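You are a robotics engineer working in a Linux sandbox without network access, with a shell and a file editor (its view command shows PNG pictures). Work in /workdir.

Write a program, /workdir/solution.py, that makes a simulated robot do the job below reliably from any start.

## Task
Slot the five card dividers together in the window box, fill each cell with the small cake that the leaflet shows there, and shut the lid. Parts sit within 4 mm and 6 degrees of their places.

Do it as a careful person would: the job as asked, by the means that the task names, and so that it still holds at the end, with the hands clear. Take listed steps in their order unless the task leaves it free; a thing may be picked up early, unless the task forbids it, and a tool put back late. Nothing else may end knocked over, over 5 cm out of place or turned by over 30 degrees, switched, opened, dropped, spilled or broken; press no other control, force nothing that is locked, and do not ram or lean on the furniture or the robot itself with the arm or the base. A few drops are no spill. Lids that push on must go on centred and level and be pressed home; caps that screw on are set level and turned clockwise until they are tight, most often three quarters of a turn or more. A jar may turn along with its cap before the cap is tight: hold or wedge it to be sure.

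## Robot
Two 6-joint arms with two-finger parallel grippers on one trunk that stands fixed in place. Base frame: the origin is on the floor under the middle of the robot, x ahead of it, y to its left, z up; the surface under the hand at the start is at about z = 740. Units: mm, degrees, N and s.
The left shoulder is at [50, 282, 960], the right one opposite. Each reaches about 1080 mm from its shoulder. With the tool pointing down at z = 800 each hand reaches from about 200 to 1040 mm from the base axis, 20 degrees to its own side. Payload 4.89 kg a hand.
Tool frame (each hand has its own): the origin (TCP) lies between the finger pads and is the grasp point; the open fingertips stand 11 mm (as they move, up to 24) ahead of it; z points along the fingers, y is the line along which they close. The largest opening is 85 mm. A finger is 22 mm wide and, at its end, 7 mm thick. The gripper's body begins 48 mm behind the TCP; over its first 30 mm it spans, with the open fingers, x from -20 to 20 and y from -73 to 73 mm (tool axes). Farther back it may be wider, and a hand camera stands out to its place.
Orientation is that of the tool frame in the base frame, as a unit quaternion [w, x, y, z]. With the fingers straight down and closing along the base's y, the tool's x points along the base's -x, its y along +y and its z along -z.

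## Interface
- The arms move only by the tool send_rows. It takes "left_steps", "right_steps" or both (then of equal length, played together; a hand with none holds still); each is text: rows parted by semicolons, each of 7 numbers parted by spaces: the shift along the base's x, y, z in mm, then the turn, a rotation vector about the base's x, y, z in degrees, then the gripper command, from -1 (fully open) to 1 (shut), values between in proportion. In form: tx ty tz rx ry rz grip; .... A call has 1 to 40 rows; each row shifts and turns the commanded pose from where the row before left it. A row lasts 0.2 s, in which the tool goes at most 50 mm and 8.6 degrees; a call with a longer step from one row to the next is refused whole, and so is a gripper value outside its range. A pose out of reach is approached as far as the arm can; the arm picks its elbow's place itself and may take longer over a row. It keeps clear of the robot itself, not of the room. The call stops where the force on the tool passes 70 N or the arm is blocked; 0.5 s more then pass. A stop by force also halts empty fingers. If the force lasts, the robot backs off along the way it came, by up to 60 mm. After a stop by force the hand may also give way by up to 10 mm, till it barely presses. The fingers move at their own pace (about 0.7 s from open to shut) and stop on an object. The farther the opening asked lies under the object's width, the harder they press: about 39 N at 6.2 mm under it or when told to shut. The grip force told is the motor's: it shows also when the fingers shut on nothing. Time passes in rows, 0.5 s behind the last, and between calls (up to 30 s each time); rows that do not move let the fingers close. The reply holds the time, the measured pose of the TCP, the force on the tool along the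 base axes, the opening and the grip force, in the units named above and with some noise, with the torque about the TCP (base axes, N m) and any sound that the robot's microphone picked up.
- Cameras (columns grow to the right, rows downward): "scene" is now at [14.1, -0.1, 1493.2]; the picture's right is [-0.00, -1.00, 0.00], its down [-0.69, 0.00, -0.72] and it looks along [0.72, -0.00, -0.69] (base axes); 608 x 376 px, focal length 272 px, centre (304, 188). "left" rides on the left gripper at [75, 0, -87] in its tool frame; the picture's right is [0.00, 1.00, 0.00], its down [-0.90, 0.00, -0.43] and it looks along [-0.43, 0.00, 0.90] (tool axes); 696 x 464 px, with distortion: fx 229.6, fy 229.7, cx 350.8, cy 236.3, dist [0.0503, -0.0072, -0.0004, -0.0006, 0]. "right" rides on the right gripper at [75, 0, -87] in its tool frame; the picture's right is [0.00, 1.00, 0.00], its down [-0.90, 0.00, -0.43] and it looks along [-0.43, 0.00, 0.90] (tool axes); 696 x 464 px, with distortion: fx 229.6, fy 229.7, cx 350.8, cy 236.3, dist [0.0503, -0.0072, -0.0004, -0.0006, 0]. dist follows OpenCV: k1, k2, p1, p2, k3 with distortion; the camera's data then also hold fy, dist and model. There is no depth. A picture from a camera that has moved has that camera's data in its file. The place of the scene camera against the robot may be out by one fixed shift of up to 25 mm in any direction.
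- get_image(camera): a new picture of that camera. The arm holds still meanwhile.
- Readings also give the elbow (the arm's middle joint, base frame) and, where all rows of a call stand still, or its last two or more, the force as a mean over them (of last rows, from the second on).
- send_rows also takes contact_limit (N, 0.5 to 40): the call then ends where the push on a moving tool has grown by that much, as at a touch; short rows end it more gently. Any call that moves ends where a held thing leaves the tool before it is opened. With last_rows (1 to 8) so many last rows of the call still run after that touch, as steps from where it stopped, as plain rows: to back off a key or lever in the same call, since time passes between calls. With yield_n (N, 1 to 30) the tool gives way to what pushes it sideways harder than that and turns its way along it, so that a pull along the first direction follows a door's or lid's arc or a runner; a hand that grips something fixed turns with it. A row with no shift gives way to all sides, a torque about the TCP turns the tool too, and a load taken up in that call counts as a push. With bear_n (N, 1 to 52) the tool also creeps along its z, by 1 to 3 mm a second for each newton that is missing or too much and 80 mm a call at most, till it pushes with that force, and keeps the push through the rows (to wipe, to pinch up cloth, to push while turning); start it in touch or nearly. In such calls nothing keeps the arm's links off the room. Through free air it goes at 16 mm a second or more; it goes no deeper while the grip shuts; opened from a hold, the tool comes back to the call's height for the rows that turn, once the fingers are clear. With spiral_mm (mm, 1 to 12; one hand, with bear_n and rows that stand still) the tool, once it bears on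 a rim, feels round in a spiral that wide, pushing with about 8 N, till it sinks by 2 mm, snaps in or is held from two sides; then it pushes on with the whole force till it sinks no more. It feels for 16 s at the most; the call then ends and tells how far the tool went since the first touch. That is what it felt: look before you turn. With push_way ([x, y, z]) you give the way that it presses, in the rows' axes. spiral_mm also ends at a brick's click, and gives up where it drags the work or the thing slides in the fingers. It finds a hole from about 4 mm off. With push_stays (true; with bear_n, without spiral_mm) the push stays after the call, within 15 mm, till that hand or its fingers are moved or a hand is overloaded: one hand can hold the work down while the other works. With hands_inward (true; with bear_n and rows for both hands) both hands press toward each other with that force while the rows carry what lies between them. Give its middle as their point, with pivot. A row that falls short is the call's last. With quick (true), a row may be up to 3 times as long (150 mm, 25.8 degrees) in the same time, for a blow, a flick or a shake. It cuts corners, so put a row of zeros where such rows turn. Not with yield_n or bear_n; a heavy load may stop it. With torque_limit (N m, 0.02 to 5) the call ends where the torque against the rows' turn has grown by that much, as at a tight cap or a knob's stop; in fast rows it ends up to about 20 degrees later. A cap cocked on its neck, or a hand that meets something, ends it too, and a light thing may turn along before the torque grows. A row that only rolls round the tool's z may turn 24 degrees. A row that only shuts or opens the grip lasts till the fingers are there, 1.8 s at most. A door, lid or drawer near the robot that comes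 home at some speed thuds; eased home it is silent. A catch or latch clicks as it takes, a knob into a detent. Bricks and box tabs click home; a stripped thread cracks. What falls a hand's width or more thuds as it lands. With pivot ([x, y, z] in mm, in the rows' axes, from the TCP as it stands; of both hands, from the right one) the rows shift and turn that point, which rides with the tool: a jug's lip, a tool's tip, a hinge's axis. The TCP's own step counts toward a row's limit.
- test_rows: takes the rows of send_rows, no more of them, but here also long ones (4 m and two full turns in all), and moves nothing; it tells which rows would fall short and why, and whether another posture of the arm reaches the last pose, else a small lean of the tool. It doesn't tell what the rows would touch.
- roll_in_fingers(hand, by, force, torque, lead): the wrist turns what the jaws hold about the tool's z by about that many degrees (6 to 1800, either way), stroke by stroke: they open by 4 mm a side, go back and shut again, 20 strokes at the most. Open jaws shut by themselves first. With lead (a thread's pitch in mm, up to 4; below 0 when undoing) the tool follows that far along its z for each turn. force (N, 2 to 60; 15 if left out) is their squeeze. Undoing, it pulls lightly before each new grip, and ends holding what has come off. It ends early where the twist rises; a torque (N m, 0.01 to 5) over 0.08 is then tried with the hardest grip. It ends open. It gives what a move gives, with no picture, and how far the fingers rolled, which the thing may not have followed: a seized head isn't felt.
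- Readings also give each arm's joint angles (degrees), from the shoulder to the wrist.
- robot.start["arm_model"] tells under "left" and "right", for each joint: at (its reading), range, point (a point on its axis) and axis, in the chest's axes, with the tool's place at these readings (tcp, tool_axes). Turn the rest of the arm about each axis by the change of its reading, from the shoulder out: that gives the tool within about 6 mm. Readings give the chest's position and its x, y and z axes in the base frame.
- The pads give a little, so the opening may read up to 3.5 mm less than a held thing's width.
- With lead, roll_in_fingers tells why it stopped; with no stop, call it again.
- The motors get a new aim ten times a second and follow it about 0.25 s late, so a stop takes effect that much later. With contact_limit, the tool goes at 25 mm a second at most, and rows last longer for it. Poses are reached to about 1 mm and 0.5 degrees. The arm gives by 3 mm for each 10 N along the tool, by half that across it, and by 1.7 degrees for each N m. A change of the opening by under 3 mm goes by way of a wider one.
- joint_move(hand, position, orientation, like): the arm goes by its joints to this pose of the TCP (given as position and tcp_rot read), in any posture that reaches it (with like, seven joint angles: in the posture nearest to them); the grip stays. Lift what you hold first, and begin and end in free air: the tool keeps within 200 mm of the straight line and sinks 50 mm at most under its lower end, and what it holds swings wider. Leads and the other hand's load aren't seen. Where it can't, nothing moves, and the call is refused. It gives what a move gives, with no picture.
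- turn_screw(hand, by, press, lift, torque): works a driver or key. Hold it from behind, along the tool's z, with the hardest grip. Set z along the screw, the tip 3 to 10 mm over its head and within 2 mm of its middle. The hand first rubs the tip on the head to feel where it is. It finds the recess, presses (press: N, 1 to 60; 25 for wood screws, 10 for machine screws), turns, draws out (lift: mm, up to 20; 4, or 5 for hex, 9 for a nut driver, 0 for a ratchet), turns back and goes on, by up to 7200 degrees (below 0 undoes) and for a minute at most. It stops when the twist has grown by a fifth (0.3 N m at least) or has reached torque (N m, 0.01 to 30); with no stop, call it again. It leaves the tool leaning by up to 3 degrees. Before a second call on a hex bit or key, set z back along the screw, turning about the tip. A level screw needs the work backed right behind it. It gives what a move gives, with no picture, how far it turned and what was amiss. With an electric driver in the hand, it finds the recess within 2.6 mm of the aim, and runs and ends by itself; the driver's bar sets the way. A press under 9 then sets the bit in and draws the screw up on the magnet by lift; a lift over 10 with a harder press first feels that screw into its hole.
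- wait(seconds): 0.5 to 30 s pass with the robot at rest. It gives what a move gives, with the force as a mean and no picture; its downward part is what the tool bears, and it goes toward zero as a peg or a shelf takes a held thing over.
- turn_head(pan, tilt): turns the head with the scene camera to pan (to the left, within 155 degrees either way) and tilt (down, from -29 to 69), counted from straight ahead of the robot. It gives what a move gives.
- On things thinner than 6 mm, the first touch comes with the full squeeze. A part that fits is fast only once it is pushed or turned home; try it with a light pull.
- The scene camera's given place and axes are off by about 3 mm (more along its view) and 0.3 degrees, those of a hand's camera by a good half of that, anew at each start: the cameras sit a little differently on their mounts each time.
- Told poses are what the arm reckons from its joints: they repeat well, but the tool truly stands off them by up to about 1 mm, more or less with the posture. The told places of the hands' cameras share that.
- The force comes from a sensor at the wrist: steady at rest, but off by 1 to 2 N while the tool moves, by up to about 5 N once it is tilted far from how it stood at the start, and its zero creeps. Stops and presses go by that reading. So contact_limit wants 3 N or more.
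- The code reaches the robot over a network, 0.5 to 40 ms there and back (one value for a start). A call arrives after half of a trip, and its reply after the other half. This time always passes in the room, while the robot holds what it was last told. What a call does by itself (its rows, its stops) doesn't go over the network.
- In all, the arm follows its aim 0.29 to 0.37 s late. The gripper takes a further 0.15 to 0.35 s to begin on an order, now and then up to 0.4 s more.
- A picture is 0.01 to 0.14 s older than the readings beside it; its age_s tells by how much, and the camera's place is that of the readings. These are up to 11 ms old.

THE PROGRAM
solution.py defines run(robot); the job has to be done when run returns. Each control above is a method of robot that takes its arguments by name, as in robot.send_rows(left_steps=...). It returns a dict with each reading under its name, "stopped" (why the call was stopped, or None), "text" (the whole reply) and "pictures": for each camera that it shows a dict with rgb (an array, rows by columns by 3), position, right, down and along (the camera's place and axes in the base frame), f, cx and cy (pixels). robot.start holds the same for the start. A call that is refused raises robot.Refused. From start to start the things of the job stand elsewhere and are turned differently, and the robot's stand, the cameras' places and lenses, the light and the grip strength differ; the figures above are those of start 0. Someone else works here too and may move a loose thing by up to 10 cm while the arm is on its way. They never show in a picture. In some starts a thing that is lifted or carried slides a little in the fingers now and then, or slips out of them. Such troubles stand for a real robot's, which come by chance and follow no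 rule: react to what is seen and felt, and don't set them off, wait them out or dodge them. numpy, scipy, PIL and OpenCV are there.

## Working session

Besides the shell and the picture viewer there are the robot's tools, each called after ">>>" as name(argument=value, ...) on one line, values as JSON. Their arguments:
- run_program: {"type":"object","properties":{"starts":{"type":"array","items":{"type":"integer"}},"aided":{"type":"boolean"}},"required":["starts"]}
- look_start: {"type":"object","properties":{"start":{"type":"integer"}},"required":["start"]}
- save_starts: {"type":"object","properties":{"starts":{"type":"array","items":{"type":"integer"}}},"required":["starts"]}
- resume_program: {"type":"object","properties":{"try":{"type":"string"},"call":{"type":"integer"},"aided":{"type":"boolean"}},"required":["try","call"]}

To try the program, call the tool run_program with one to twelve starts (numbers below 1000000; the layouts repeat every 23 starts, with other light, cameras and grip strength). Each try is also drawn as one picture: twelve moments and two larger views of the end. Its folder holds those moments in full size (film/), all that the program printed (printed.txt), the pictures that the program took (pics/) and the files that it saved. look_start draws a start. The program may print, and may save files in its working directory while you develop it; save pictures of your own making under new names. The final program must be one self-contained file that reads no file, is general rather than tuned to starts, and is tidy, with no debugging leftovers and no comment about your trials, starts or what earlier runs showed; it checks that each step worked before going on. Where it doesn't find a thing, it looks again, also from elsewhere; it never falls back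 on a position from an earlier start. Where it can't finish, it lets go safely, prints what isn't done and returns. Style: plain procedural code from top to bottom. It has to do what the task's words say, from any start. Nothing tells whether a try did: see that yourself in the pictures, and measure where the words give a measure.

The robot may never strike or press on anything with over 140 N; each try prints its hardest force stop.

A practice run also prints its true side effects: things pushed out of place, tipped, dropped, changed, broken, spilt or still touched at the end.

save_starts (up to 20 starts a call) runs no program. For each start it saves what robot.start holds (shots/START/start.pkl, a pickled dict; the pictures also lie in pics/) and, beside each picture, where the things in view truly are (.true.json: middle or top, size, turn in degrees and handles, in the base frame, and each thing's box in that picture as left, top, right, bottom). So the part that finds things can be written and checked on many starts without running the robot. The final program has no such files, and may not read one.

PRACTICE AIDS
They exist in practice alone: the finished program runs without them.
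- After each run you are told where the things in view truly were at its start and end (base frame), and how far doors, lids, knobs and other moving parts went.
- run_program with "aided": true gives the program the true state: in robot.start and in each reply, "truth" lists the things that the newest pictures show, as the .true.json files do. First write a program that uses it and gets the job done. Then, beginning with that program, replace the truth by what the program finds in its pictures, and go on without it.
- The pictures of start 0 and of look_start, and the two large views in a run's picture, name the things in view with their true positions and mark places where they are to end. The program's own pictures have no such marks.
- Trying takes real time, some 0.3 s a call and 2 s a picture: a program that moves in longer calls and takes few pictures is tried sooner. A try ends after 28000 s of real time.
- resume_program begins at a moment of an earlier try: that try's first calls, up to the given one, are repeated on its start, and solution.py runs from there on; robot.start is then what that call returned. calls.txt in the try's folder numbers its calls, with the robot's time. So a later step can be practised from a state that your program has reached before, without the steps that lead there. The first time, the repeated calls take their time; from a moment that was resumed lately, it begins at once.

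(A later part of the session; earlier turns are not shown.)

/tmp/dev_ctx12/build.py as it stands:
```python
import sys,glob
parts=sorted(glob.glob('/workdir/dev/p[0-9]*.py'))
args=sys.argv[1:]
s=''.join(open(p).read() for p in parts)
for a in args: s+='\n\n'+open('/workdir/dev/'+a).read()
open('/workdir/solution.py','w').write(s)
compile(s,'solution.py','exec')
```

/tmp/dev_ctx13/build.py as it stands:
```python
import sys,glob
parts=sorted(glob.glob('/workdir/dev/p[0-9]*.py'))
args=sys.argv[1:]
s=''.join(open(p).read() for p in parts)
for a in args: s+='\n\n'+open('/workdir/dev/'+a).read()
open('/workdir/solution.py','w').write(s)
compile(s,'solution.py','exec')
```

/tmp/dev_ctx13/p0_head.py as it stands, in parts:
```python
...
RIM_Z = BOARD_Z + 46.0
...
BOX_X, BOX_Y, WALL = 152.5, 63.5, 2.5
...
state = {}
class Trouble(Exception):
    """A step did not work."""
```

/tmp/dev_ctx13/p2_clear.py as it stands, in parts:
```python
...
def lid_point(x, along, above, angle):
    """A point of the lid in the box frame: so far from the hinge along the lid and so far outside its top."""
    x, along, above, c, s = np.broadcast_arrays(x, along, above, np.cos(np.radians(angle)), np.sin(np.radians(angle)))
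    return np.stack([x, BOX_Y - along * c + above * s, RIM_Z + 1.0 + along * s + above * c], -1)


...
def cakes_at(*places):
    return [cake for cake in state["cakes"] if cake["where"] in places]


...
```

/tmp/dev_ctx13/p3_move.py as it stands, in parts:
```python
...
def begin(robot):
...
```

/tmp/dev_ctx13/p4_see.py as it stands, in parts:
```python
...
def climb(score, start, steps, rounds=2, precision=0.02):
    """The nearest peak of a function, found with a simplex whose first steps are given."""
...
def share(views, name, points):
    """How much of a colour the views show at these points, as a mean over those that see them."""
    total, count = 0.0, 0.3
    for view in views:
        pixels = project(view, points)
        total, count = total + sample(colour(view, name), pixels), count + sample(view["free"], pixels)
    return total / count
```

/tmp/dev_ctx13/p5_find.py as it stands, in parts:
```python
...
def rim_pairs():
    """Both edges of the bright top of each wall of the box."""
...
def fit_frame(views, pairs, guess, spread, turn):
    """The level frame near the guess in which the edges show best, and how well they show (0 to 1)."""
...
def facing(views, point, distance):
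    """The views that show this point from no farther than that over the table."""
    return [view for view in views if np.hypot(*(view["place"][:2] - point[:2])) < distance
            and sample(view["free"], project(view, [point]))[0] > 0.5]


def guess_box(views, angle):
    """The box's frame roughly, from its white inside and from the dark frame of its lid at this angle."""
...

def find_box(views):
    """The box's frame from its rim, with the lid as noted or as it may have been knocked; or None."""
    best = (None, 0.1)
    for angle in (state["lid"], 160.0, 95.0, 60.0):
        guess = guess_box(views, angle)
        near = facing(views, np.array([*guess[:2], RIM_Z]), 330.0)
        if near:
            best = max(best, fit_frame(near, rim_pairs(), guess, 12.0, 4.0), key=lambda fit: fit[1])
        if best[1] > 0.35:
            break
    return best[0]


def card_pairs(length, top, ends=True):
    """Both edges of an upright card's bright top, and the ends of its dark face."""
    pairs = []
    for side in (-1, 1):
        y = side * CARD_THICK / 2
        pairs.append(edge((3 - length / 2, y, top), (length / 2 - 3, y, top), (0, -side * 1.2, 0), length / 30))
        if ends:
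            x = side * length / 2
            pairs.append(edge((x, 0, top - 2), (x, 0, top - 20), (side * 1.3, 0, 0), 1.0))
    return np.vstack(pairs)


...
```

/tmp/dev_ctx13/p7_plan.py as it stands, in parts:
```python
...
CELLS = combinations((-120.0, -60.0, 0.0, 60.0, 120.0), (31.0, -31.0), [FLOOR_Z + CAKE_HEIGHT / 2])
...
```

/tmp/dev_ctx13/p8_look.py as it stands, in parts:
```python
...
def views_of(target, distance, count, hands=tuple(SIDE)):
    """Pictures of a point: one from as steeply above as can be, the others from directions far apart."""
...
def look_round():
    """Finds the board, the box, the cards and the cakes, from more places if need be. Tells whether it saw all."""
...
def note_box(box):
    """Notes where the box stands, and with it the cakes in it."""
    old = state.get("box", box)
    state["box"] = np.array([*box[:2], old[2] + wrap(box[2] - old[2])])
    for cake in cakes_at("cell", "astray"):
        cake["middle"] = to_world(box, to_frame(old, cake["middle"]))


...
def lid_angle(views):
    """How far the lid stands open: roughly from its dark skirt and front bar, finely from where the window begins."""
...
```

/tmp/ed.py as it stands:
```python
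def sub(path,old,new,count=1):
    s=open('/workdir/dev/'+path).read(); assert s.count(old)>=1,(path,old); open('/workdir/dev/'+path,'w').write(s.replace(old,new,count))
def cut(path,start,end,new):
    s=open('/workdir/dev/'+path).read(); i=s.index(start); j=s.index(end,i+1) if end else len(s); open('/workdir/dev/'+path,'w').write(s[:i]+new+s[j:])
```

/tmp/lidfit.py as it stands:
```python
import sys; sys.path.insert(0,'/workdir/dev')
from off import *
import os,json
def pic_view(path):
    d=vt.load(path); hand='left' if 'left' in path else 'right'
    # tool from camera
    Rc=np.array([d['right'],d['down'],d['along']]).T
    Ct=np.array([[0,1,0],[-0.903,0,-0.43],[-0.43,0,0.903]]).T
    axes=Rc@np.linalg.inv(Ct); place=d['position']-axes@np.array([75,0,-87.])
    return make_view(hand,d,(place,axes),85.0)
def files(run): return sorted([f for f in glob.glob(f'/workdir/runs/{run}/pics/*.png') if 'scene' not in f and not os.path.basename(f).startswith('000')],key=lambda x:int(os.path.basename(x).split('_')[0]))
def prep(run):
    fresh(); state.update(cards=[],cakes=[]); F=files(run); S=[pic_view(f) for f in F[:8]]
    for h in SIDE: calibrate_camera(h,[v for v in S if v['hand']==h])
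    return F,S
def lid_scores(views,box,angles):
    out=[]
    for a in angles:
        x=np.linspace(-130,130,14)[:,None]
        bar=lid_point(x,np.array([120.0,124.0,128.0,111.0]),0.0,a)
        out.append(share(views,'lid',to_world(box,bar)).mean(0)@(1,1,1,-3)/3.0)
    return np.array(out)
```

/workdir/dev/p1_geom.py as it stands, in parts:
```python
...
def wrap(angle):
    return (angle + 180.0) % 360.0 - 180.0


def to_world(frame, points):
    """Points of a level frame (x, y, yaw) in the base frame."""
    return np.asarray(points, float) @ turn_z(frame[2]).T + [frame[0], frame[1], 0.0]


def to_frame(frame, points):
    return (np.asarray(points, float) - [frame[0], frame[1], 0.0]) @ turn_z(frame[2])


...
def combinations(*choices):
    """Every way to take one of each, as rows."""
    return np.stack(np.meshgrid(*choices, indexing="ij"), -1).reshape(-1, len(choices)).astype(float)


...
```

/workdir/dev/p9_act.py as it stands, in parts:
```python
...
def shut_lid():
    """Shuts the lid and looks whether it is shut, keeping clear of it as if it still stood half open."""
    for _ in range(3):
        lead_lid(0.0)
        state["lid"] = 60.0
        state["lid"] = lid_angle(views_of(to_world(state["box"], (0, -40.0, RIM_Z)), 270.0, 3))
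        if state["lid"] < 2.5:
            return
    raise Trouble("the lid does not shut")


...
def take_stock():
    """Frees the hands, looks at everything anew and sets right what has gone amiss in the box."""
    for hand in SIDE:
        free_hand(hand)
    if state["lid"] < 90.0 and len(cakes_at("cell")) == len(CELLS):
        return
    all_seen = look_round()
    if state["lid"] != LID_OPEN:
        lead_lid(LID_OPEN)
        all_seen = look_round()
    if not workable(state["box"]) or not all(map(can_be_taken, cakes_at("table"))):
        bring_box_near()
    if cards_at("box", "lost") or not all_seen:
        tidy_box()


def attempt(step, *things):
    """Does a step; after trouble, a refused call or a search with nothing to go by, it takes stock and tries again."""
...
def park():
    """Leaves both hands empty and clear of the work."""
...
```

View /workdir/pics/a.png

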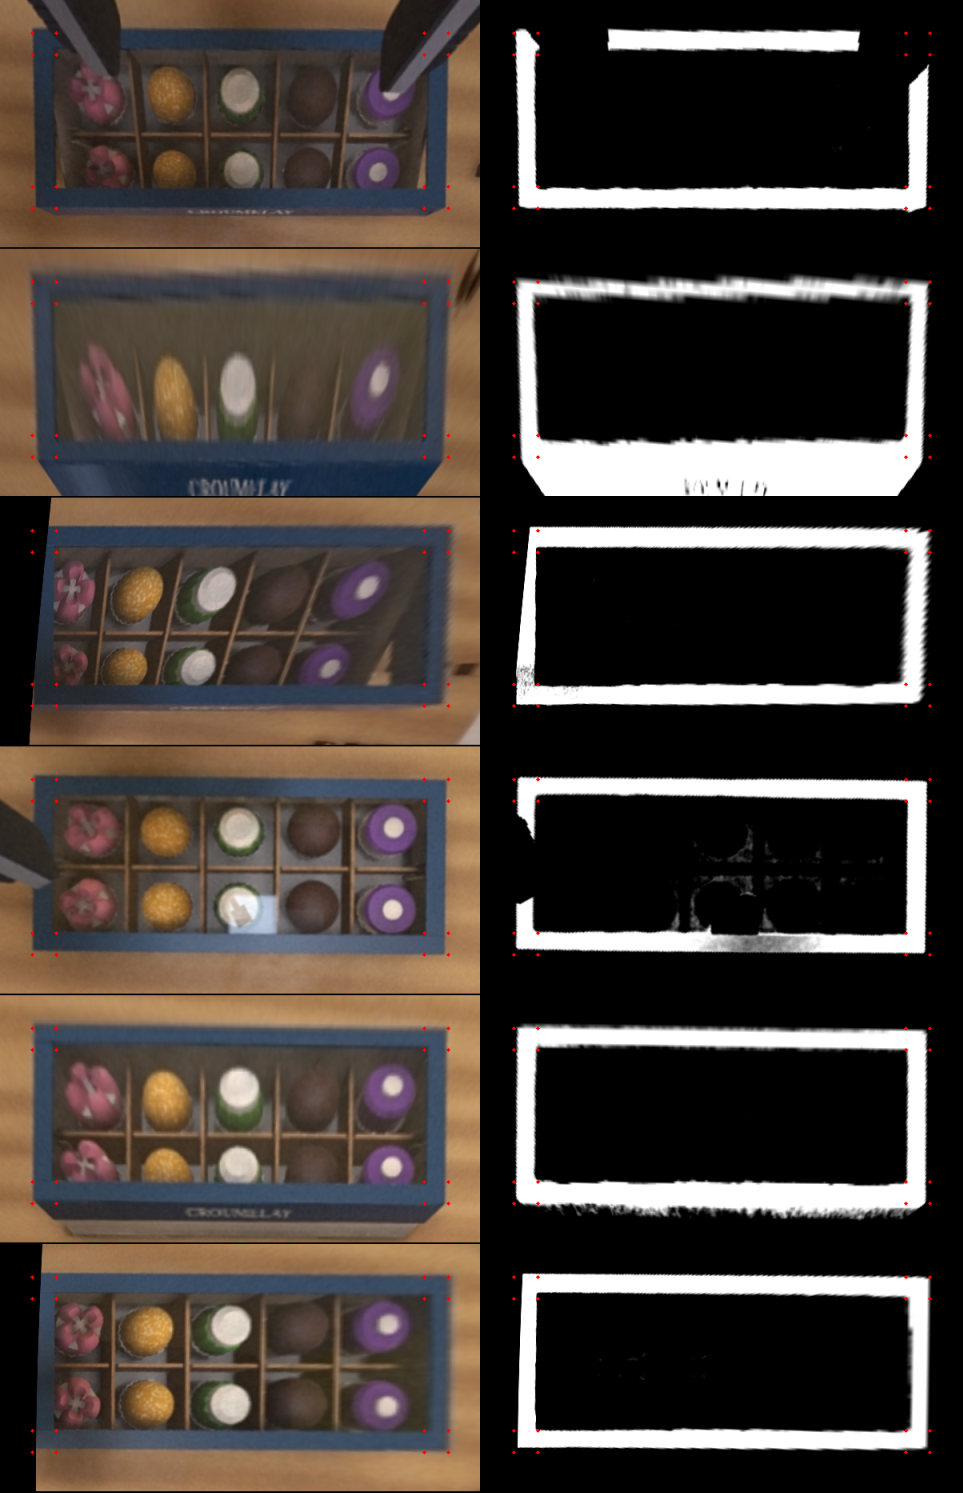

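```bash
cd /workdir; python3 - <<'EOF'
import sys; sys.path.insert(0,'/tmp')
from ed import *
cut('p5_find.py','def find_box(views):','def card_pairs','''def fit_lid(views, angle):
    """The box's frame from the dark frame of a lid that is about this nearly shut, and how well it shows (0 to 1)."""
    square = np.vstack([combinations(np.linspace(-1, 1, 14), (-1, 1)), combinations((-1, 1), np.linspace(-1, 1, 8))])
    rings = square * (np.array([BOX_X + 2.0, BOX_Y + 2.0]) - np.reshape((2.0, 7.0, 12.0, 17.0, 22.0), (-1, 1, 1)))

    def score(fit):
        points = to_world(fit[:3], lid_point(rings[..., 0], rings[..., 1] + BOX_Y, 0.0, fit[3]))
        return share(views, "lid", points).mean(1) @ (1, 1, 1, -2, -1) / 3.0

    guess = guess_box(views, angle)
    if "box" in state and abs(wrap(guess[2] - state["box"][2])) > 90.0:
        guess[2] += 180.0
    fit = climb(score, (*guess, angle), (4.0, 4.0, 1.5, 5.0), 3)
    return fit[:3], score(fit)


def find_box(views):
    """The box's frame from its rim, with the lid as noted or as it may have been knocked, or from its lid; or None."""
    best = (None, 0.1)
    for angle in (state["lid"], 160.0, 95.0, 60.0):
        guess = guess_box(views, angle)
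        near = facing(views, np.array([*guess[:2], RIM_Z]), 330.0)
        if near:
            best = max(best, fit_frame(near, rim_pairs(), guess, 12.0, 4.0), key=lambda fit: fit[1])
        if best[1] > 0.35:
            return best[0]
    box, quality = max((fit_lid(views, angle) for angle in (0.0, 18.0, 36.0)), key=lambda fit: fit[1])
    return box if quality > 0.45 else best[0]


''')
EOF
cat > /tmp/e.py <<'EOF'
exec(open('/tmp/lidfit.py').read())
N=lambda f:int(os.path.basename(f).split('_')[0])
T={248:(808,82,-92),249:(755,94,-83),250:(799,-58,-90),251:(826,-74,-76),252:(793,-24,-99),253:(771,80,-76),254:(772,144,-87),255:(820,-20,-107),256:(816,25,-103),257:(780,3,-89),258:(793,43,-77),259:(815,-28,-75)}
for s,box in T.items():
    F,S=prep('064_start%d'%s); box=np.array(box,float)
    state['box']=box+(40,-30,8); state['lid']=60.
    vs=[pic_view(f) for f in F[-3:]]
    fits=[fit_lid(vs,a) for a in (0.,18.,36.)]
    t=time.time(); b=find_box(vs); t=time.time()-t
    note_box(b)
    print(s,[(np.round([*to_frame(box,[*f[:2],0])[:2],wrap(f[2]-box[2])],1),round(q,2)) for f,q in fits],'->',np.round([*to_frame(box,[*b[:2],0])[:2],wrap(b[2]-box[2])],1),lid_angle(vs),'%.1fs'%t, 'open',[round(fit_lid(S,a)[1],2) for a in (0.,18.,36.)],flush=True)
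EOF
python3 /tmp/e.py
```

```text
248 [(array([-0.4, -0.9, -0. ]), np.float64(0.87)), (array([-23. ,  -0.8,  -0.2]), np.float64(0.56)), (array([  0.4, 119.8,  -4.6]), np.float64(0.01))] -> [-0.4 -0.9 -0. ] 0.0 2.8s open [np.float64(0.16), np.float64(0.09), np.float64(0.0)]
249 [(array([-0.5, -0.6, -0.3]), np.float64(0.82)), (array([-0.5, -0.6, -0.2]), np.float64(0.82)), (array([  -1.4, -117.3,   -0.8]), np.float64(0.21))] -> [-0.5 -0.6 -0.3] 0.0 3.0s open [np.float64(0.16), np.float64(0.15), np.float64(0.14)]
250 [(array([ 0.7, -1.8, -0. ]), np.float64(0.85)), (array([ 0.7, -1.8, -0.1]), np.float64(0.85)), (array([ -0.9, 107.4,   1.3]), np.float64(0.01))] -> [ 0.7 -1.8 -0.1] 0.0 2.9s open [np.float64(0.27), np.float64(0.2), np.float64(0.03)]
251 [(array([-1.7, -0.2,  0.3]), np.float64(0.88)), (array([-1.7, -0.2,  0.3]), np.float64(0.88)), (array([  0.3, 118. ,   1.2]), np.float64(0.01))] -> [-1.7 -0.2  0.3] 0.0 2.7s open [np.float64(0.11), np.float64(0.12), np.float64(0.0)]
252 [(array([ 0.8, -2.3, -0.1]), np.float64(0.88)), (array([-22.7,  -2.2,  -0.1]), np.float64(0.55)), (array([ -1.2, 112.8,  -0.7]), np.float64(0.02))] -> [ 0.8 -2.3 -0.1] 0.0 3.1s open [np.float64(0.29), np.float64(0.3), np.float64(0.25)]
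253 [(array([-0.1, -0.5,  0.2]), np.float64(0.79)), (array([11.5, -1.9,  0.2]), np.float64(0.31)), (array([ -3.5, 112.1,   1.2]), np.float64(0.0))] -> [-0.1 -0.5  0.2] 0.0 3.0s open [np.float64(0.18), np.float64(0.11), np.float64(0.13)]
254 [(array([-0.1, -0. , -0. ]), np.float64(0.84)), (array([-0., -0., -0.]), np.float64(0.84)), (array([ 0.3, 19.2, -1. ]), np.float64(-0.0))] -> [-0.1 -0.  -0. ] 16.5 3.1s open [np.float64(0.19), np.float64(0.18), np.float64(0.17)]
255 [(array([-0.2, -0.9,  0.5]), np.float64(0.83)), (array([-23.4,  -1.2,   0.5]), np.float64(0.52)), (array([ -1.5, 115.8,   2.1]), np.float64(0.01))] -> [-0.2 -0.9  0.5] 0.0 3.0s open [np.float64(0.17), np.float64(0.09), np.float64(0.14)]
256 [(array([ 0.6, -1.2,  0.1]), np.float64(0.81)), (array([-19.5,  -2.9,   0. ]), np.float64(0.34)), (array([ -5.7, 115.2,   0.6]), np.float64(0.01))] -> [ 0.6 -1.2  0.1] 0.0 3.1s open [np.float64(0.4), np.float64(0.17), np.float64(0.17)]
257 [(array([-0.3, -0.5, -0.4]), np.float64(0.84)), (array([-23. ,  -1.5,  -0.7]), np.float64(0.39)), (array([ 1.8, -5.5, -0.7]), np.float64(0.17))] -> [-0.3 -0.5 -0.4] 0.0 3.1s open [np.float64(0.36), np.float64(0.36), np.float64(0.12)]
258 [(array([-1.8, -1. ,  0.1]), np.float64(0.82)), (array([15.8, -3. ,  0. ]), np.float64(0.39)), (array([  -1.5, -117.8,    0. ]), np.float64(0.21))] -> [-1.8 -1.   0.1] 0.0 3.1s open [np.float64(0.18), np.float64(0.18), np.float64(0.09)]
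259 [(array([-1.1, -0.6,  0.5]), np.float64(0.85)), (array([12. , -2. ,  0.8]), np.float64(0.33)), (array([ -1.6, 119.6,  -0.7]), np.float64(0.01))] -> [-1.1 -0.6  0.5] 0.0 3.1s open [np.float64(0.23), np.float64(0.34), np.float64(0.15)]
```

```bash
cd /workdir; python3 - <<'EOF'
import sys; sys.path.insert(0,'/tmp')
from ed import *
sub('p5_find.py','''for angle in (0.0, 18.0, 36.0)), key=lambda fit: fit[1])
    return box if quality > 0.45 else best[0]''','''for angle in np.arange(0.0, 51.0, 10.0)), key=lambda fit: fit[1])
    return box if quality > 0.55 else best[0]''')
sub('p9_act.py','''        state["lid"] = lid_angle(views_of(to_world(state["box"], (0, -40.0, RIM_Z)), 270.0, 3))
''','''        views = views_of(to_world(state["box"], (0, -40.0, RIM_Z)), 270.0, 3)
        box = find_box(views)
        if box is None:
            raise Trouble("the box is not to be seen")
        note_box(box)
        state["lid"] = lid_angle(views)
''')
sub('p9_act.py','''    if state["lid"] < 90.0 and len(cakes_at("cell")) == len(CELLS):
        return
    all_seen = look_round()
''','''    shutting = state["lid"] < 90.0 and len(cakes_at("cell")) == len(CELLS)
    all_seen = look_round()
    if shutting and state["lid"] < 90.0:
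        return
''')
EOF
cat > /tmp/e.py <<'EOF'
exec(open('/tmp/lidfit.py').read())
import off
part=int(sys.argv[1])
runs=[r for r in sorted(os.listdir('/workdir/runs')) if r[:3] in ('047','060','059','057','056','055','061','058')][part::2]
t0=time.time()
for run in runs:
    try: F,S=prep(run)
    except Exception as e: print(run,'skip'); continue
    state['lid']=60.
    vs=[pic_view(f) for f in F[-3:]]
    state['box']=np.array([800,0,-90.])
    fits=[fit_lid(vs,a) for a in (0.,10.,20.)]
    rims=[]
    for angle in (60.,160.,95.):
        guess = guess_box(vs, angle); near = facing(vs, np.array([*guess[:2], RIM_Z]), 330.0)
        rims.append(fit_frame(near, rim_pairs(), guess, 12.0, 4.0)[1] if near else 0)
    b,q=max(fits,key=lambda f:f[1]); note_box(b)
    print(run,b,np.array([f[1] for f in fits]),'rim',np.array(rims),lid_angle(vs),flush=True)
    if time.time()-t0>200: break
EOF
python3 /tmp/e.py 0 > /tmp/e0.txt & python3 /tmp/e.py 1 > /tmp/e1.txt; wait; sort /tmp/e0.txt /tmp/e1.txt
```

```text
047_start189 [822.46  31.83 282.5 ] [0.85 0.85 0.36] rim [0.04 0.07 0.03] 0.0
047_start190 [810.05 -24.66 285.48] [0.89 0.89 0.89] rim [0.02 0.07 0.02] 0.0
047_start191 [807.11  78.97 -75.52] [0.86 0.55 0.55] rim [0.01 0.04 0.02] 0.0
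047_start192 [780.49  24.28 285.87] [0.87 0.39 0.39] rim [0.02 0.05 0.02] 0.0
047_start193 [831.   -24.55 -98.78] [0.84 0.54 0.32] rim [0.02 0.05 0.02] 0.0
047_start194 [811.61 -37.05 -79.14] [0.88 0.88 0.88] rim [0.03 0.08 0.02] 0.0
047_start195 [801.56  74.72 -93.76] [0.87 0.87 0.28] rim [0.09 0.05 0.03] 0.0
047_start196 [799.57 127.34 -80.06] [0.86 0.55 0.86] rim [0.02 0.07 0.02] 0.0
047_start197 [794.09  30.8  -81.07] [0.85 0.55 0.53] rim [0.01 0.05 0.01] 0.0
047_start198 [801.09  32.62 277.95] [0.83 0.83 0.  ] rim [0.02 0.05 0.02] 0.0
047_start199 [1000.55   32.48  -86.36] [0.01 0.12 0.12] rim [0.01 0.   0.58] 12.0
047_start200 [824.47 -24.87 -69.69] [0.87 0.87 0.55] rim [0.03 0.06 0.04] 0.0
055_start199 [853.35  44.6  273.3 ] [0.5 0.5 0.5] rim [0.2  0.54 0.53] 0.0
056_start199 [854.36  99.17 -87.19] [0.42 0.41 0.41] rim [0.01 0.58 0.58] 64.5
057_start199 [844.02  33.19 -88.99] [0.37 0.36 0.16] rim [0.11 0.58 0.06] 0.0
058_start199 [711.96  40.29 -86.28] [0.87 0.87 0.87] rim [0.03 0.09 0.03] 0.0
059_start201 [783.13 -12.33 -93.11] [0.8  0.46 0.37] rim [0.08 0.06 0.02] 0.0
059_start202 [801.7   85.12 -92.41] [0.87 0.87 0.42] rim [0.03 0.07 0.03] 0.0
059_start203 [743.98  95.91 278.16] [0.81 0.4  0.33] rim [0.01 0.04 0.01] 0.0
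059_start204 [802.51 -55.91 269.48] [0.88 0.88 0.88] rim [0.02 0.05 0.02] 0.0
059_start205 [845.87 -75.23 287.57] [0.86 0.86 0.01] rim [0.02 0.06 0.05] 0.0
059_start206 [803.04 -30.   -99.73] [0.87 0.87 0.56] rim [0.02 0.02 0.02] 0.0
059_start207 [825.81 116.05 -76.71] [0.89 0.89 0.56] rim [0.02 0.05 0.04] 0.0
059_start208 [751.85 143.75 -89.99] [0.85 0.54 0.39] rim [0.03 0.07 0.03] 0.0
059_start209 [824.41 -20.26 254.42] [0.84 0.52 0.32] rim [0.02 0.08 0.02] 0.0
059_start210 [ 813.97   23.94 -102.71] [0.88 0.88 0.52] rim [0.02 0.05 0.02] 0.0
059_start211 [781.85   2.39 -89.72] [0.82 0.53 0.38] rim [0.01 0.05 0.01] 0.0
059_start212 [820.16  34.68 281.52] [0.83 0.83 0.54] rim [0.02 0.05 0.03] 0.0
060_start213 [808.2  -30.45 -73.35] [0.88 0.88 0.88] rim [0.01 0.06 0.02] 0.0
060_start214 [808.28  79.32 283.81] [0.88 0.41 0.37] rim [0.02 0.05 0.02] 0.0
060_start215 [798.92  43.48 -90.65] [0.86 0.86 0.4 ] rim [0.01 0.06 0.02] 0.0
060_start216 [ 811.92    9.15 -110.16] [0.74 0.36 0.  ] rim [0.02 0.05 0.02] 0.0
060_start217 [817.26 -21.29 -79.33] [0.88 0.88 0.88] rim [0.03 0.05 0.02] 1.5
060_start218 [819.29  54.   277.32] [0.84 0.84 0.01] rim [0.02 0.04 0.01] 0.0
060_start219 [770.42 124.91 -79.72] [0.81 0.51 0.32] rim [0.02 0.06 0.01] 0.0
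060_start220 [783.8   31.19 289.71] [0.85 0.85 0.55] rim [0.02 0.05 0.03] 0.0
060_start221 [797.61  27.85 -82.15] [0.83 0.83 0.  ] rim [0.01 0.06 0.01] 0.0
060_start222 [770.28  28.04 -82.93] [0.86 0.55 0.86] rim [0.01 0.05 0.01] 0.0
060_start223 [824.28 -21.36 -69.35] [0.89 0.89 0.31] rim [0.01 0.06 0.04] 0.0
060_start224 [911.7   19.97 -93.15] [0.25 0.08 0.07] rim [0.17 0.05 0.39] 148.5
061_start236 [785.13  63.19 -87.65] [0.83 0.83 0.38] rim [0.01 0.05 0.01] 0.0
061_start245 [ 964.16 -318.61  277.65] [0.11 0.08 0.04] rim [0 0 0] 0.0
061_start247 [797.63 -27.68 271.12] [0.86 0.55 0.56] rim [0.01 0.03 0.01] 0.0
```

```bash
cd /workdir; sed -i 's/return box if quality > 0.55 else best\[0\]/return box if quality > 0.62 else best[0]/' dev/p5_find.py; cat > dev/x_t13.py <<'EOF'
_fb=follow_box
def _run(robot):
    global follow_box
    begin(robot)
    attempt(look_round); attempt(bring_box_near)
    k=int(abs(robot.start['left_position'][0]*10))%4
    off=[(0,-20,0),(10,16,0),(-40,-45,0),(50,-14,0)][OFFS.get(int(round(state['cards'][0]['rack'][0])),k)]
    def once(views,spread=4.0):
        global follow_box
        _fb(views,spread); follow_box=_fb
        state['box']=np.array([*to_world(state['box'],off)[:2],state['box'][2]]); print('offset',off)
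    follow_box=once
    try: attempt(shut_lid); print('shut',state['lid'],state['box'])
    except Trouble as t: print('gave up',t)
    park()
OFFS={}
EOF
python3 dev/build.py x_log.py x_t13.py
```

```text
(no output)
```

>>> run_program(starts=[26,27,3,4,20,21], aided=true)

```text
start 26: the program ran to its end; ended at 129 s after 65 calls; force stops 0; side effects: none; picture: runs/065_start26/film.png
truly, at the start (base frame, mm): window box middle [840.0, -5.0, 775.0], turned -93.0 degrees; long divider middle [788.0, -210.0, 766.0], turned 0.0 degrees; short divider middle [713.0, -248.0, 766.0], turned 0.0 degrees; short divider middle [713.0, -286.0, 766.0], turned 0.0 degrees; short divider middle [713.0, -324.0, 766.0], turned 0.0 degrees; short divider middle [713.0, -362.0, 766.0], turned 0.0 degrees; steamed cake middle [685.0, 225.0, 771.0], turned 98.0 degrees; steamed cake middle [686.0, 154.0, 771.0], turned 170.0 degrees; sesame ball middle [974.0, -270.0, 759.0], turned -90.0 degrees; sesame ball middle [716.0, 71.0, 771.0], turned 33.0 degrees; coconut cake middle [657.0, 364.0, 759.0], turned -69.0 degrees; coconut cake middle [660.0, -61.0, 771.0], turned -111.0 degrees; chocolate cake middle [844.0, 293.0, 771.0], turned -16.0 degrees; chocolate cake middle [944.0, 249.0, 771.0], turned -148.0 degrees; yam cake middle [991.0, -369.0, 759.0], turned 108.0 degrees; yam cake middle [677.0, -422.0, 759.0], turned 6.0 degrees
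truly, at the end (base frame, mm): window box middle [799.0, -15.0, 775.0], turned -98.0 degrees; long divider middle [788.0, -210.0, 766.0], turned 0.0 degrees; short divider middle [713.0, -248.0, 766.0], turned 0.0 degrees; short divider middle [713.0, -286.0, 766.0], turned 0.0 degrees; short divider middle [713.0, -324.0, 766.0], turned 0.0 degrees; short divider middle [713.0, -362.0, 766.0], turned 0.0 degrees; steamed cake middle [685.0, 225.0, 771.0], turned 98.0 degrees; steamed cake middle [686.0, 154.0, 771.0], turned 170.0 degrees; sesame ball middle [974.0, -270.0, 759.0], turned -90.0 degrees; sesame ball middle [716.0, 71.0, 771.0], turned 33.0 degrees; coconut cake middle [657.0, 364.0, 759.0], turned -69.0 degrees; coconut cake middle [660.0, -61.0, 771.0], turned -111.0 degrees; chocolate cake middle [844.0, 293.0, 771.0], turned -16.0 degrees; chocolate cake middle [944.0, 249.0, 771.0], turned -148.0 degrees; yam cake middle [991.0, -369.0, 759.0], turned 108.0 degrees; yam cake middle [677.0, -422.0, 759.0], turned 6.0 degrees
offset (10, 16, 0)
shut 0.0 [797.6 -14.9 -97.7]

start 27: the program ran to its end; ended at 346 s after 196 calls; force stops 0; side effects: none; picture: runs/065_start27/film.png
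truly, at the start (base frame, mm): window box middle [866.0, -70.0, 775.0], turned -90.0 degrees; long divider middle [788.0, -260.0, 766.0], turned 0.0 degrees; short divider middle [713.0, -298.0, 766.0], turned 0.0 degrees; short divider middle [713.0, -336.0, 766.0], turned 0.0 degrees; short divider middle [713.0, -374.0, 766.0], turned 0.0 degrees; short divider middle [713.0, -412.0, 766.0], turned 0.0 degrees; steamed cake middle [640.0, 98.0, 771.0], turned -146.0 degrees; steamed cake middle [756.0, 72.0, 771.0], turned -11.0 degrees; sesame ball middle [718.0, -487.0, 759.0], turned -157.0 degrees; sesame ball middle [748.0, 324.0, 759.0], turned -33.0 degrees; coconut cake middle [740.0, -21.0, 771.0], turned -29.0 degrees; coconut cake middle [755.0, -90.0, 771.0], turned -18.0 degrees; chocolate cake middle [911.0, 262.0, 771.0], turned -174.0 degrees; chocolate cake middle [915.0, 201.0, 771.0], turned 83.0 degrees; yam cake middle [982.0, -454.0, 759.0], turned -53.0 degrees; yam cake middle [817.0, -379.0, 771.0], turned -42.0 degrees
truly, at the end (base frame, mm): window box middle [783.0, -94.0, 775.0], turned -68.0 degrees; long divider middle [788.0, -261.0, 766.0], turned 0.0 degrees; short divider middle [713.0, -298.0, 766.0], turned 0.0 degrees; short divider middle [713.0, -336.0, 766.0], turned 0.0 degrees; short divider middle [713.0, -374.0, 766.0], turned 0.0 degrees; short divider middle [713.0, -412.0, 766.0], turned 0.0 degrees; steamed cake middle [640.0, 98.0, 771.0], turned -146.0 degrees; steamed cake middle [741.0, 153.0, 771.0], turned -11.0 degrees; sesame ball middle [718.0, -487.0, 759.0], turned -157.0 degrees; sesame ball middle [748.0, 324.0, 759.0], turned -33.0 degrees; coconut cake middle [675.0, -66.0, 771.0], turned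 -28.0 degrees; coconut cake middle [697.0, -176.0, 771.0], turned -18.0 degrees; chocolate cake middle [911.0, 262.0, 771.0], turned -174.0 degrees; chocolate cake middle [915.0, 201.0, 771.0], turned 83.0 degrees; yam cake middle [982.0, -454.0, 759.0], turned -53.0 degrees; yam cake middle [817.0, -379.0, 771.0], turned -42.0 degrees
offset (-40, -45, 0)
shut 1.5 [782.5 -94.4 -68.1]

start 3: the program ran to its end; ended at 131 s after 64 calls; force stops 0; side effects: none; picture: runs/065_start3/film.png
truly, at the start (base frame, mm): window box middle [840.0, -5.0, 775.0], turned -93.0 degrees; long divider middle [788.0, -210.0, 766.0], turned 0.0 degrees; short divider middle [713.0, -248.0, 766.0], turned 0.0 degrees; short divider middle [713.0, -286.0, 766.0], turned 0.0 degrees; short divider middle [713.0, -324.0, 766.0], turned 0.0 degrees; short divider middle [713.0, -362.0, 766.0], turned 0.0 degrees; steamed cake middle [685.0, 225.0, 771.0], turned 98.0 degrees; steamed cake middle [686.0, 154.0, 771.0], turned 170.0 degrees; sesame ball middle [974.0, -270.0, 759.0], turned -90.0 degrees; sesame ball middle [716.0, 71.0, 771.0], turned 33.0 degrees; coconut cake middle [657.0, 364.0, 759.0], turned -69.0 degrees; coconut cake middle [660.0, -61.0, 771.0], turned -111.0 degrees; chocolate cake middle [844.0, 293.0, 771.0], turned -16.0 degrees; chocolate cake middle [944.0, 249.0, 771.0], turned -148.0 degrees; yam cake middle [991.0, -369.0, 759.0], turned 108.0 degrees; yam cake middle [677.0, -422.0, 759.0], turned 6.0 degrees
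truly, at the end (base frame, mm): window box middle [811.0, 5.0, 775.0], turned -109.0 degrees; long divider middle [788.0, -210.0, 766.0], turned 0.0 degrees; short divider middle [713.0, -248.0, 766.0], turned 0.0 degrees; short divider middle [713.0, -286.0, 766.0], turned 0.0 degrees; short divider middle [713.0, -324.0, 766.0], turned 0.0 degrees; short divider middle [713.0, -362.0, 766.0], turned 0.0 degrees; steamed cake middle [685.0, 225.0, 771.0], turned 98.0 degrees; steamed cake middle [686.0, 154.0, 771.0], turned 170.0 degrees; sesame ball middle [974.0, -270.0, 759.0], turned -90.0 degrees; sesame ball middle [716.0, 71.0, 771.0], turned 33.0 degrees; coconut cake middle [657.0, 364.0, 759.0], turned -69.0 degrees; coconut cake middle [660.0, -61.0, 771.0], turned -111.0 degrees; chocolate cake middle [844.0, 293.0, 771.0], turned -16.0 degrees; chocolate cake middle [944.0, 249.0, 771.0], turned -148.0 degrees; yam cake middle [991.0, -369.0, 759.0], turned 108.0 degrees; yam cake middle [677.0, -422.0, 759.0], turned 6.0 degrees
offset (10, 16, 0)
shut 0.0 [ 810.4    4.8 -109.1]

start 4: the program ran to its end; ended at 394 s after 229 calls; force stops 0; side effects: none; picture: runs/065_start4/film.png
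truly, at the start (base frame, mm): window box middle [866.0, -70.0, 775.0], turned -90.0 degrees; long divider middle [788.0, -260.0, 766.0], turned 0.0 degrees; short divider middle [713.0, -298.0, 766.0], turned 0.0 degrees; short divider middle [713.0, -336.0, 766.0], turned 0.0 degrees; short divider middle [713.0, -374.0, 766.0], turned 0.0 degrees; short divider middle [713.0, -412.0, 766.0], turned 0.0 degrees; steamed cake middle [640.0, 98.0, 771.0], turned -146.0 degrees; steamed cake middle [756.0, 72.0, 771.0], turned -11.0 degrees; sesame ball middle [718.0, -487.0, 759.0], turned -157.0 degrees; sesame ball middle [748.0, 324.0, 759.0], turned -33.0 degrees; coconut cake middle [740.0, -21.0, 771.0], turned -29.0 degrees; coconut cake middle [755.0, -90.0, 771.0], turned -18.0 degrees; chocolate cake middle [911.0, 262.0, 771.0], turned -174.0 degrees; chocolate cake middle [915.0, 201.0, 771.0], turned 83.0 degrees; yam cake middle [982.0, -454.0, 759.0], turned -53.0 degrees; yam cake middle [817.0, -379.0, 771.0], turned -42.0 degrees
truly, at the end (base frame, mm): window box middle [803.0, -7.0, 775.0], turned -99.0 degrees; long divider middle [788.0, -260.0, 766.0], turned 0.0 degrees; short divider middle [713.0, -298.0, 766.0], turned 0.0 degrees; short divider middle [713.0, -336.0, 766.0], turned 0.0 degrees; short divider middle [713.0, -374.0, 766.0], turned 0.0 degrees; short divider middle [713.0, -412.0, 766.0], turned 0.0 degrees; steamed cake middle [640.0, 98.0, 771.0], turned -146.0 degrees; steamed cake middle [717.0, 176.0, 771.0], turned -11.0 degrees; sesame ball middle [718.0, -487.0, 759.0], turned -157.0 degrees; sesame ball middle [748.0, 324.0, 759.0], turned -33.0 degrees; coconut cake middle [693.0, -154.0, 771.0], turned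 -28.0 degrees; coconut cake middle [697.0, -65.0, 771.0], turned -17.0 degrees; chocolate cake middle [911.0, 262.0, 771.0], turned -174.0 degrees; chocolate cake middle [915.0, 201.0, 771.0], turned 83.0 degrees; yam cake middle [982.0, -454.0, 759.0], turned -53.0 degrees; yam cake middle [817.0, -379.0, 771.0], turned -42.0 degrees
Trouble: the box is not where it was
offset (-40, -45, 0)
shut 0.0 [802.6  -7.  -99.1]

start 20: the program ran to its end; ended at 483 s after 243 calls; force stops 0; side effects: none; picture: runs/065_start20/film.png
truly, at the start (base frame, mm): window box middle [826.0, -68.0, 775.0], turned -130.0 degrees; long divider middle [788.0, -260.0, 766.0], turned 0.0 degrees; short divider middle [713.0, -298.0, 766.0], turned 0.0 degrees; short divider middle [713.0, -336.0, 766.0], turned 0.0 degrees; short divider middle [713.0, -374.0, 766.0], turned 0.0 degrees; short divider middle [713.0, -412.0, 766.0], turned 0.0 degrees; steamed cake middle [779.0, 365.0, 759.0], turned 84.0 degrees; steamed cake middle [679.0, 181.0, 771.0], turned -52.0 degrees; sesame ball middle [872.0, -475.0, 759.0], turned -19.0 degrees; sesame ball middle [712.0, 278.0, 771.0], turned 173.0 degrees; coconut cake middle [905.0, 356.0, 759.0], turned 171.0 degrees; coconut cake middle [673.0, -501.0, 759.0], turned -65.0 degrees; chocolate cake middle [911.0, 220.0, 771.0], turned 14.0 degrees; chocolate cake middle [637.0, 310.0, 764.0], turned 85.0 degrees; yam cake middle [787.0, -504.0, 759.0], turned 24.0 degrees; yam cake middle [985.0, -325.0, 759.0], turned -154.0 degrees
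truly, at the end (base frame, mm): window box middle [764.0, -94.0, 775.0], turned -62.0 degrees; long divider middle [788.0, -261.0, 766.0], turned 0.0 degrees; short divider middle [713.0, -298.0, 766.0], turned 0.0 degrees; short divider middle [713.0, -336.0, 766.0], turned 0.0 degrees; short divider middle [713.0, -374.0, 766.0], turned 0.0 degrees; short divider middle [713.0, -412.0, 766.0], turned 0.0 degrees; steamed cake middle [779.0, 365.0, 759.0], turned 84.0 degrees; steamed cake middle [679.0, 181.0, 771.0], turned -52.0 degrees; sesame ball middle [872.0, -475.0, 759.0], turned -19.0 degrees; sesame ball middle [712.0, 278.0, 771.0], turned 173.0 degrees; coconut cake middle [905.0, 356.0, 759.0], turned 171.0 degrees; coconut cake middle [673.0, -501.0, 759.0], turned -65.0 degrees; chocolate cake middle [911.0, 220.0, 771.0], turned 14.0 degrees; chocolate cake middle [637.0, 310.0, 764.0], turned 84.0 degrees; yam cake middle [787.0, -504.0, 759.0], turned 24.0 degrees; yam cake middle [985.0, -325.0, 759.0], turned -154.0 degrees
Trouble: there is no place at which the arms reach the whole box
Trouble: there is no place at which the arms reach the whole box
offset (-40, -45, 0)
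shut 1.5 [763.  -95.5 297.7]

start 21: the program ran to its end; ended at 405 s after 206 calls; force stops 0; side effects: none; picture: runs/065_start21/film.png
truly, at the start (base frame, mm): window box middle [899.0, -49.0, 775.0], turned 84.0 degrees; long divider middle [788.0, -260.0, 766.0], turned 0.0 degrees; short divider middle [713.0, -298.0, 766.0], turned 0.0 degrees; short divider middle [713.0, -336.0, 766.0], turned 0.0 degrees; short divider middle [713.0, -374.0, 766.0], turned 0.0 degrees; short divider middle [713.0, -412.0, 766.0], turned 0.0 degrees; steamed cake middle [677.0, 185.0, 771.0], turned 32.0 degrees; steamed cake middle [777.0, 316.0, 759.0], turned 125.0 degrees; sesame ball middle [897.0, -307.0, 771.0], turned 28.0 degrees; sesame ball middle [939.0, 237.0, 771.0], turned 67.0 degrees; coconut cake middle [736.0, 84.0, 771.0], turned -114.0 degrees; coconut cake middle [698.0, -125.0, 771.0], turned 33.0 degrees; chocolate cake middle [653.0, 78.0, 771.0], turned 138.0 degrees; chocolate cake middle [638.0, -43.0, 771.0], turned -39.0 degrees; yam cake middle [696.0, -506.0, 759.0], turned -67.0 degrees; yam cake middle [918.0, -372.0, 771.0], turned -173.0 degrees
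truly, at the end (base frame, mm): window box middle [773.0, -33.0, 775.0], turned -72.0 degrees; long divider middle [788.0, -260.0, 766.0], turned 0.0 degrees; short divider middle [713.0, -298.0, 766.0], turned 0.0 degrees; short divider middle [713.0, -336.0, 766.0], turned 0.0 degrees; short divider middle [713.0, -374.0, 766.0], turned 0.0 degrees; short divider middle [713.0, -412.0, 766.0], turned 0.0 degrees; steamed cake middle [677.0, 185.0, 771.0], turned 32.0 degrees; steamed cake middle [777.0, 316.0, 759.0], turned 125.0 degrees; sesame ball middle [897.0, -307.0, 771.0], turned 28.0 degrees; sesame ball middle [939.0, 237.0, 771.0], turned 67.0 degrees; coconut cake middle [674.0, -196.0, 771.0], turned -115.0 degrees; coconut cake middle [762.0, 223.0, 771.0], turned 33.0 degrees; chocolate cake middle [648.0, 76.0, 771.0], turned 141.0 degrees; chocolate cake middle [638.0, -43.0, 771.0], turned -39.0 degrees; yam cake middle [696.0, -506.0, 759.0], turned -67.0 degrees; yam cake middle [918.0, -372.0, 771.0], turned -173.0 degrees
offset (-40, -45, 0)
Trouble: no hand reaches the lid
shut 0.0 [772.3 -32.2 -72.3]
```

```bash
cd /workdir; cut -c1-200 runs/065_start20/log.txt | grep -v "rows " | head -90; echo; grep -n -B8 -A3 "PRINT Trouble" runs/065_start4/log.txt | cut -c1-200;  grep -n -B12 -A6 "PRINT Trouble" runs/065_start21/log.txt | cut -c1-200
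```

```text
   0     0  look_round
  26    31   fit_frame 5 [ 825.7  -68.5 -129.9] moved [-1.3  1.5  0.1] q0.34 
  26    32   fit_frame 5 [ 825.7  -68.5 -129.9] moved [4.7 4.5 0.1] q0.33 
  26    35   fit_frame 5 [ 825.7  -68.5 -129.9] moved [-4.3  4.5  0.1] q0.33 
  26    36   fit_frame 4 [ 916.1 -153.5   50.1] moved [-9.9 -2.5  0.1] q0.09 
  26    44   = lid_angle 54.00 
  26    45   fit_frame 2 [ 787.  -260.9    0. ] moved [ 2.  -0.4  0. ] q0.40 
  26    50   = note_cakes True 
            <sesame [713.5 277.2 771. ] t0 q0.87 table>
            <chocolate [637.6 309.7 764.1] t23 q0.86 table>
            <sesame [ 871.2 -476.2  759. ] t0 q0.85 table>
            <yam [ 785.5 -504.3  759. ] t0 q0.85 table>
            <chocolate [911.5 219.2 771. ] t0 q0.82 table>
            <yam [ 983.  -325.7  759. ] t0 q0.83 table>
            <steamed [679.2 179.9 771. ] t0 q0.76 table>
            <coconut [ 671.8 -501.5  759. ] t0 q0.68 table>
            <None [779.4 364.1 759. ] t180 q0.51 table>
            <None [906.1 355.5 759. ] t180 q0.50 table>
  26    52  = plan_box None 
  26    52  PRINT Trouble:
  26    52  PRINT there is no place at which the arms reach the whole box
  26    52  take_stock
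  26    52   free_hand left
  27    57   free_hand right
  28    58   look_round
  54    81    fit_frame 4 [ 916.  -153.6   50.1] moved [-4.  -5.6  0.1] q0.09 
  54    82    fit_frame 5 [ 825.7  -68.5 -129.9] moved [7.7 7.5 0.1] q0.31 
  54    83    fit_frame 5 [ 825.7  -68.4 -129.9] moved [-4.3  4.6  0.1] q0.32 
  54    83    fit_frame 4 [ 916.1 -153.5   50.1] moved [-9.9 -2.5  0.1] q0.09 
  54    86    = lid_angle 54.00 
  54    90    = note_cakes True 
            <sesame [713.5 277.  771. ] t0 q0.86 table>
            <sesame [ 871.1 -476.1  759. ] t0 q0.86 table>
            <chocolate [637.8 309.8 764.1] t23 q0.85 table>
            <yam [ 785.4 -504.1  759. ] t0 q0.85 table>
            <chocolate [911.4 219.1 771. ] t0 q0.83 table>
            <yam [ 983.  -325.6  759. ] t0 q0.83 table>
            <steamed [679.1 180.  771. ] t0 q0.76 table>
            <coconut [ 671.8 -501.3  759. ] t0 q0.69 table>
            <None [779.2 364.2 759. ] t180 q0.52 table>
            <None [906.2 355.5 759. ] t180 q0.51 table>
  60   107   look_round
  86   130    fit_frame 4 [ 924.7 -157.9   49.9] moved [ 1.7 -6.9 -0.1] q0.02 
  86   131    fit_frame 3 [ 960.7 -164.9   49.6] moved [-1.3  1.1 -0.4] q0.00 
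  86   132    fit_frame 5 [ 810.9  -82.4 -130.6] moved [ 4.9 -0.4 -0.6] q0.09 
  86   133    fit_frame 5 [ 824.1  -66.9 -130.5] moved [-2.9 -2.9 -0.5] q0.17 
  86   136    = lid_angle 60.00 
  86   139    = note_cakes True 
            <sesame [713.5 277.2 771. ] t0 q0.86 table>
            <sesame [ 871.1 -476.2  759. ] t0 q0.86 table>
            <yam [ 785.5 -504.5  759. ] t0 q0.85 table>
            <chocolate [637.7 309.8 764.1] t23 q0.84 table>
            <chocolate [911.5 219.2 771. ] t0 q0.83 table>
            <yam [ 983.1 -325.8  759. ] t0 q0.83 table>
            <steamed [679. 180. 771.] t0 q0.76 table>
            <coconut [ 671.8 -501.2  759. ] t0 q0.68 table>
            <None [779.3 364.1 759. ] t180 q0.51 table>
            <None [906.  355.5 759. ] t180 q0.51 table>
  86   142   = plan_box None 
  86   142  PRINT Trouble:
  86   142  PRINT there is no place at which the arms reach the whole box
  86   142  take_stock
  86   142   free_hand left
  87   147   free_hand right
  88   148   look_round
 115   174    fit_frame 5 [ 824.1  -67.  -130.5] moved [ 0.1  3.  -0.5] q0.19 
 115   174    fit_frame 3 [ 965.1 -165.5   46.1] moved [ 3.1  0.5 -3.9] q0.01 
 115   175    fit_frame 5 [ 876.  -106.9   53. ] moved [ 1.  -0.9  0.5] q0.02 
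 115   176    fit_frame 5 [ 824.1  -67.  -130.5] moved [ 0.1  3.  -0.5] q0.19 
 115   180    = lid_angle 60.00 
 115   183    = note_cakes True 
            <sesame [713.1 277.2 771. ] t0 q0.87 table>
            <sesame [ 871.1 -476.4  759. ] t0 q0.85 table>
            <yam [ 785.6 -504.3  759. ] t0 q0.85 table>
            <chocolate [637.8 309.8 764.1] t23 q0.84 table>
            <chocolate [911.6 219.  771. ] t0 q0.82 table>
            <yam [ 982.9 -325.9  759. ] t0 q0.83 table>
            <steamed [679.1 179.9 771. ] t0 q0.77 table>
            <coconut [ 671.7 -501.2  759. ] t0 q0.68 table>
            <None [779.5 364.  759. ] t180 q0.52 table>
            <None [906.  355.4 759. ] t180 q0.50 table>
 121   200   look_round
 148   223    fit_frame 5 [ 826.7  -70.9 -128.9] moved [-3.3 -0.9  1.1] q0.35 
 148   223    = lid_angle 127.50 
 148   226    = note_cakes True 
            <sesame [713.4 276.9 771. ] t0 q0.86 table>
            <sesame [ 871.2 -476.2  759. ] t0 q0.85 table>
            <yam [ 785.5 -504.3  759. ] t0 q0.86 table>
            <chocolate [637.5 309.8 764.1] t23 q0.85 table>
            <chocolate [911.5 218.7 771. ] t0 q0.83 table>

41- 112   136    = follow_cake [ 0.2 -0.3  0.   0.   0. ] <coconut [754.2 -90.3 771. ] t0 q0.75 table>TRUE(cocon [755. -90. 771.] yaw-18 t0)
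42- 115   138    = follow_cake [-0.2 -0.2  0.   0.   0. ] <coconut [754.  -90.5 771. ] t0 q0.75 table>TRUE(cocon [755. -90. 771.] yaw-18 t0)
43- 120   142    = lift_cake None w 39.6 g 1.1
44- 120   142   put_cake <coconut [754.  -90.5 771. ] t0 q0.75 hand> right [698.7 -65.5 791.1   0.   -9. ]
45- 123   147    rows right [698.8 -65.5 791.2] F [-0.2  0.1  1. ] w 39.6 g 1.3 
46- 134   156   = inspect None <coconut [696.  -65.1 771. ] t0 q0.75 table>TRUE(cocon [697. -65. 771.] yaw-17 t0)
47- 134   156  drag_box [831.5 -26.5 -80.1]
48- 139   163   fit_frame 1 [867.1 -70.7 -89.6] moved [ 1.4 -0.3  0.5] q0.01 
49: 139   163  PRINT Trouble:
50- 139   163  PRINT the box is not where it was
51- 139   163  take_stock
52- 139   163   free_hand left
40-  99   155  drag_box [816.5 -10.  -86. ]
41- 103   164   fit_frame 1 [898.9 -50.9  84. ] moved [ 0.4 -2.   0.1] q0.42 TRUE(windo [899. -49. 775.] yaw84 t0)
42- 105   165   rows right [ 948.8 -172.8  807.9] F [ 0.9  0.3 -0.5] w 23.7 g 0.2 
43- 114   189   fit_frame 1 [819.2 -11.1 -85.8] moved [ 2.7 -1.1  0.2] q0.52 TRUE(windo [817. -13. 775.] yaw-86 t0)
44- 114   189  shut_lid
45- 119   196   fit_frame 1 [817.2 -11.3 -85.7] moved [-1.9 -0.2  0.1] q0.47 TRUE(windo [817. -13. 775.] yaw-86 t0)
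46- 119   196   PRINT offset
47- 119   196   PRINT (-40, -45, 0)
48- 124   208   rows left [663.6 125.1 811.7] F [ 0.3 -0.9  0.1] w 69.9 g 0.1 
49- 135   219   fit_frame 1 [940.2   1.9  94.2] moved [-6.8  2.9 -0.8] q0.16 
50- 135   219   fit_frame 3 [816.5 -11.8 -85.6] moved [-1.5 -4.8  1.9] q0.43 
51- 135   219   = lid_angle 132.00 
52: 135   219  PRINT Trouble:
53- 135   219  PRINT no hand reaches the lid
54- 135   219  take_stock
55- 135   219   free_hand left
56- 136   220   free_hand right
57- 137   221   look_round
58- 163   241    fit_frame 4 [816.4 -11.6 -85.6] moved [-1.6  1.4 -0.6] q0.45 
```

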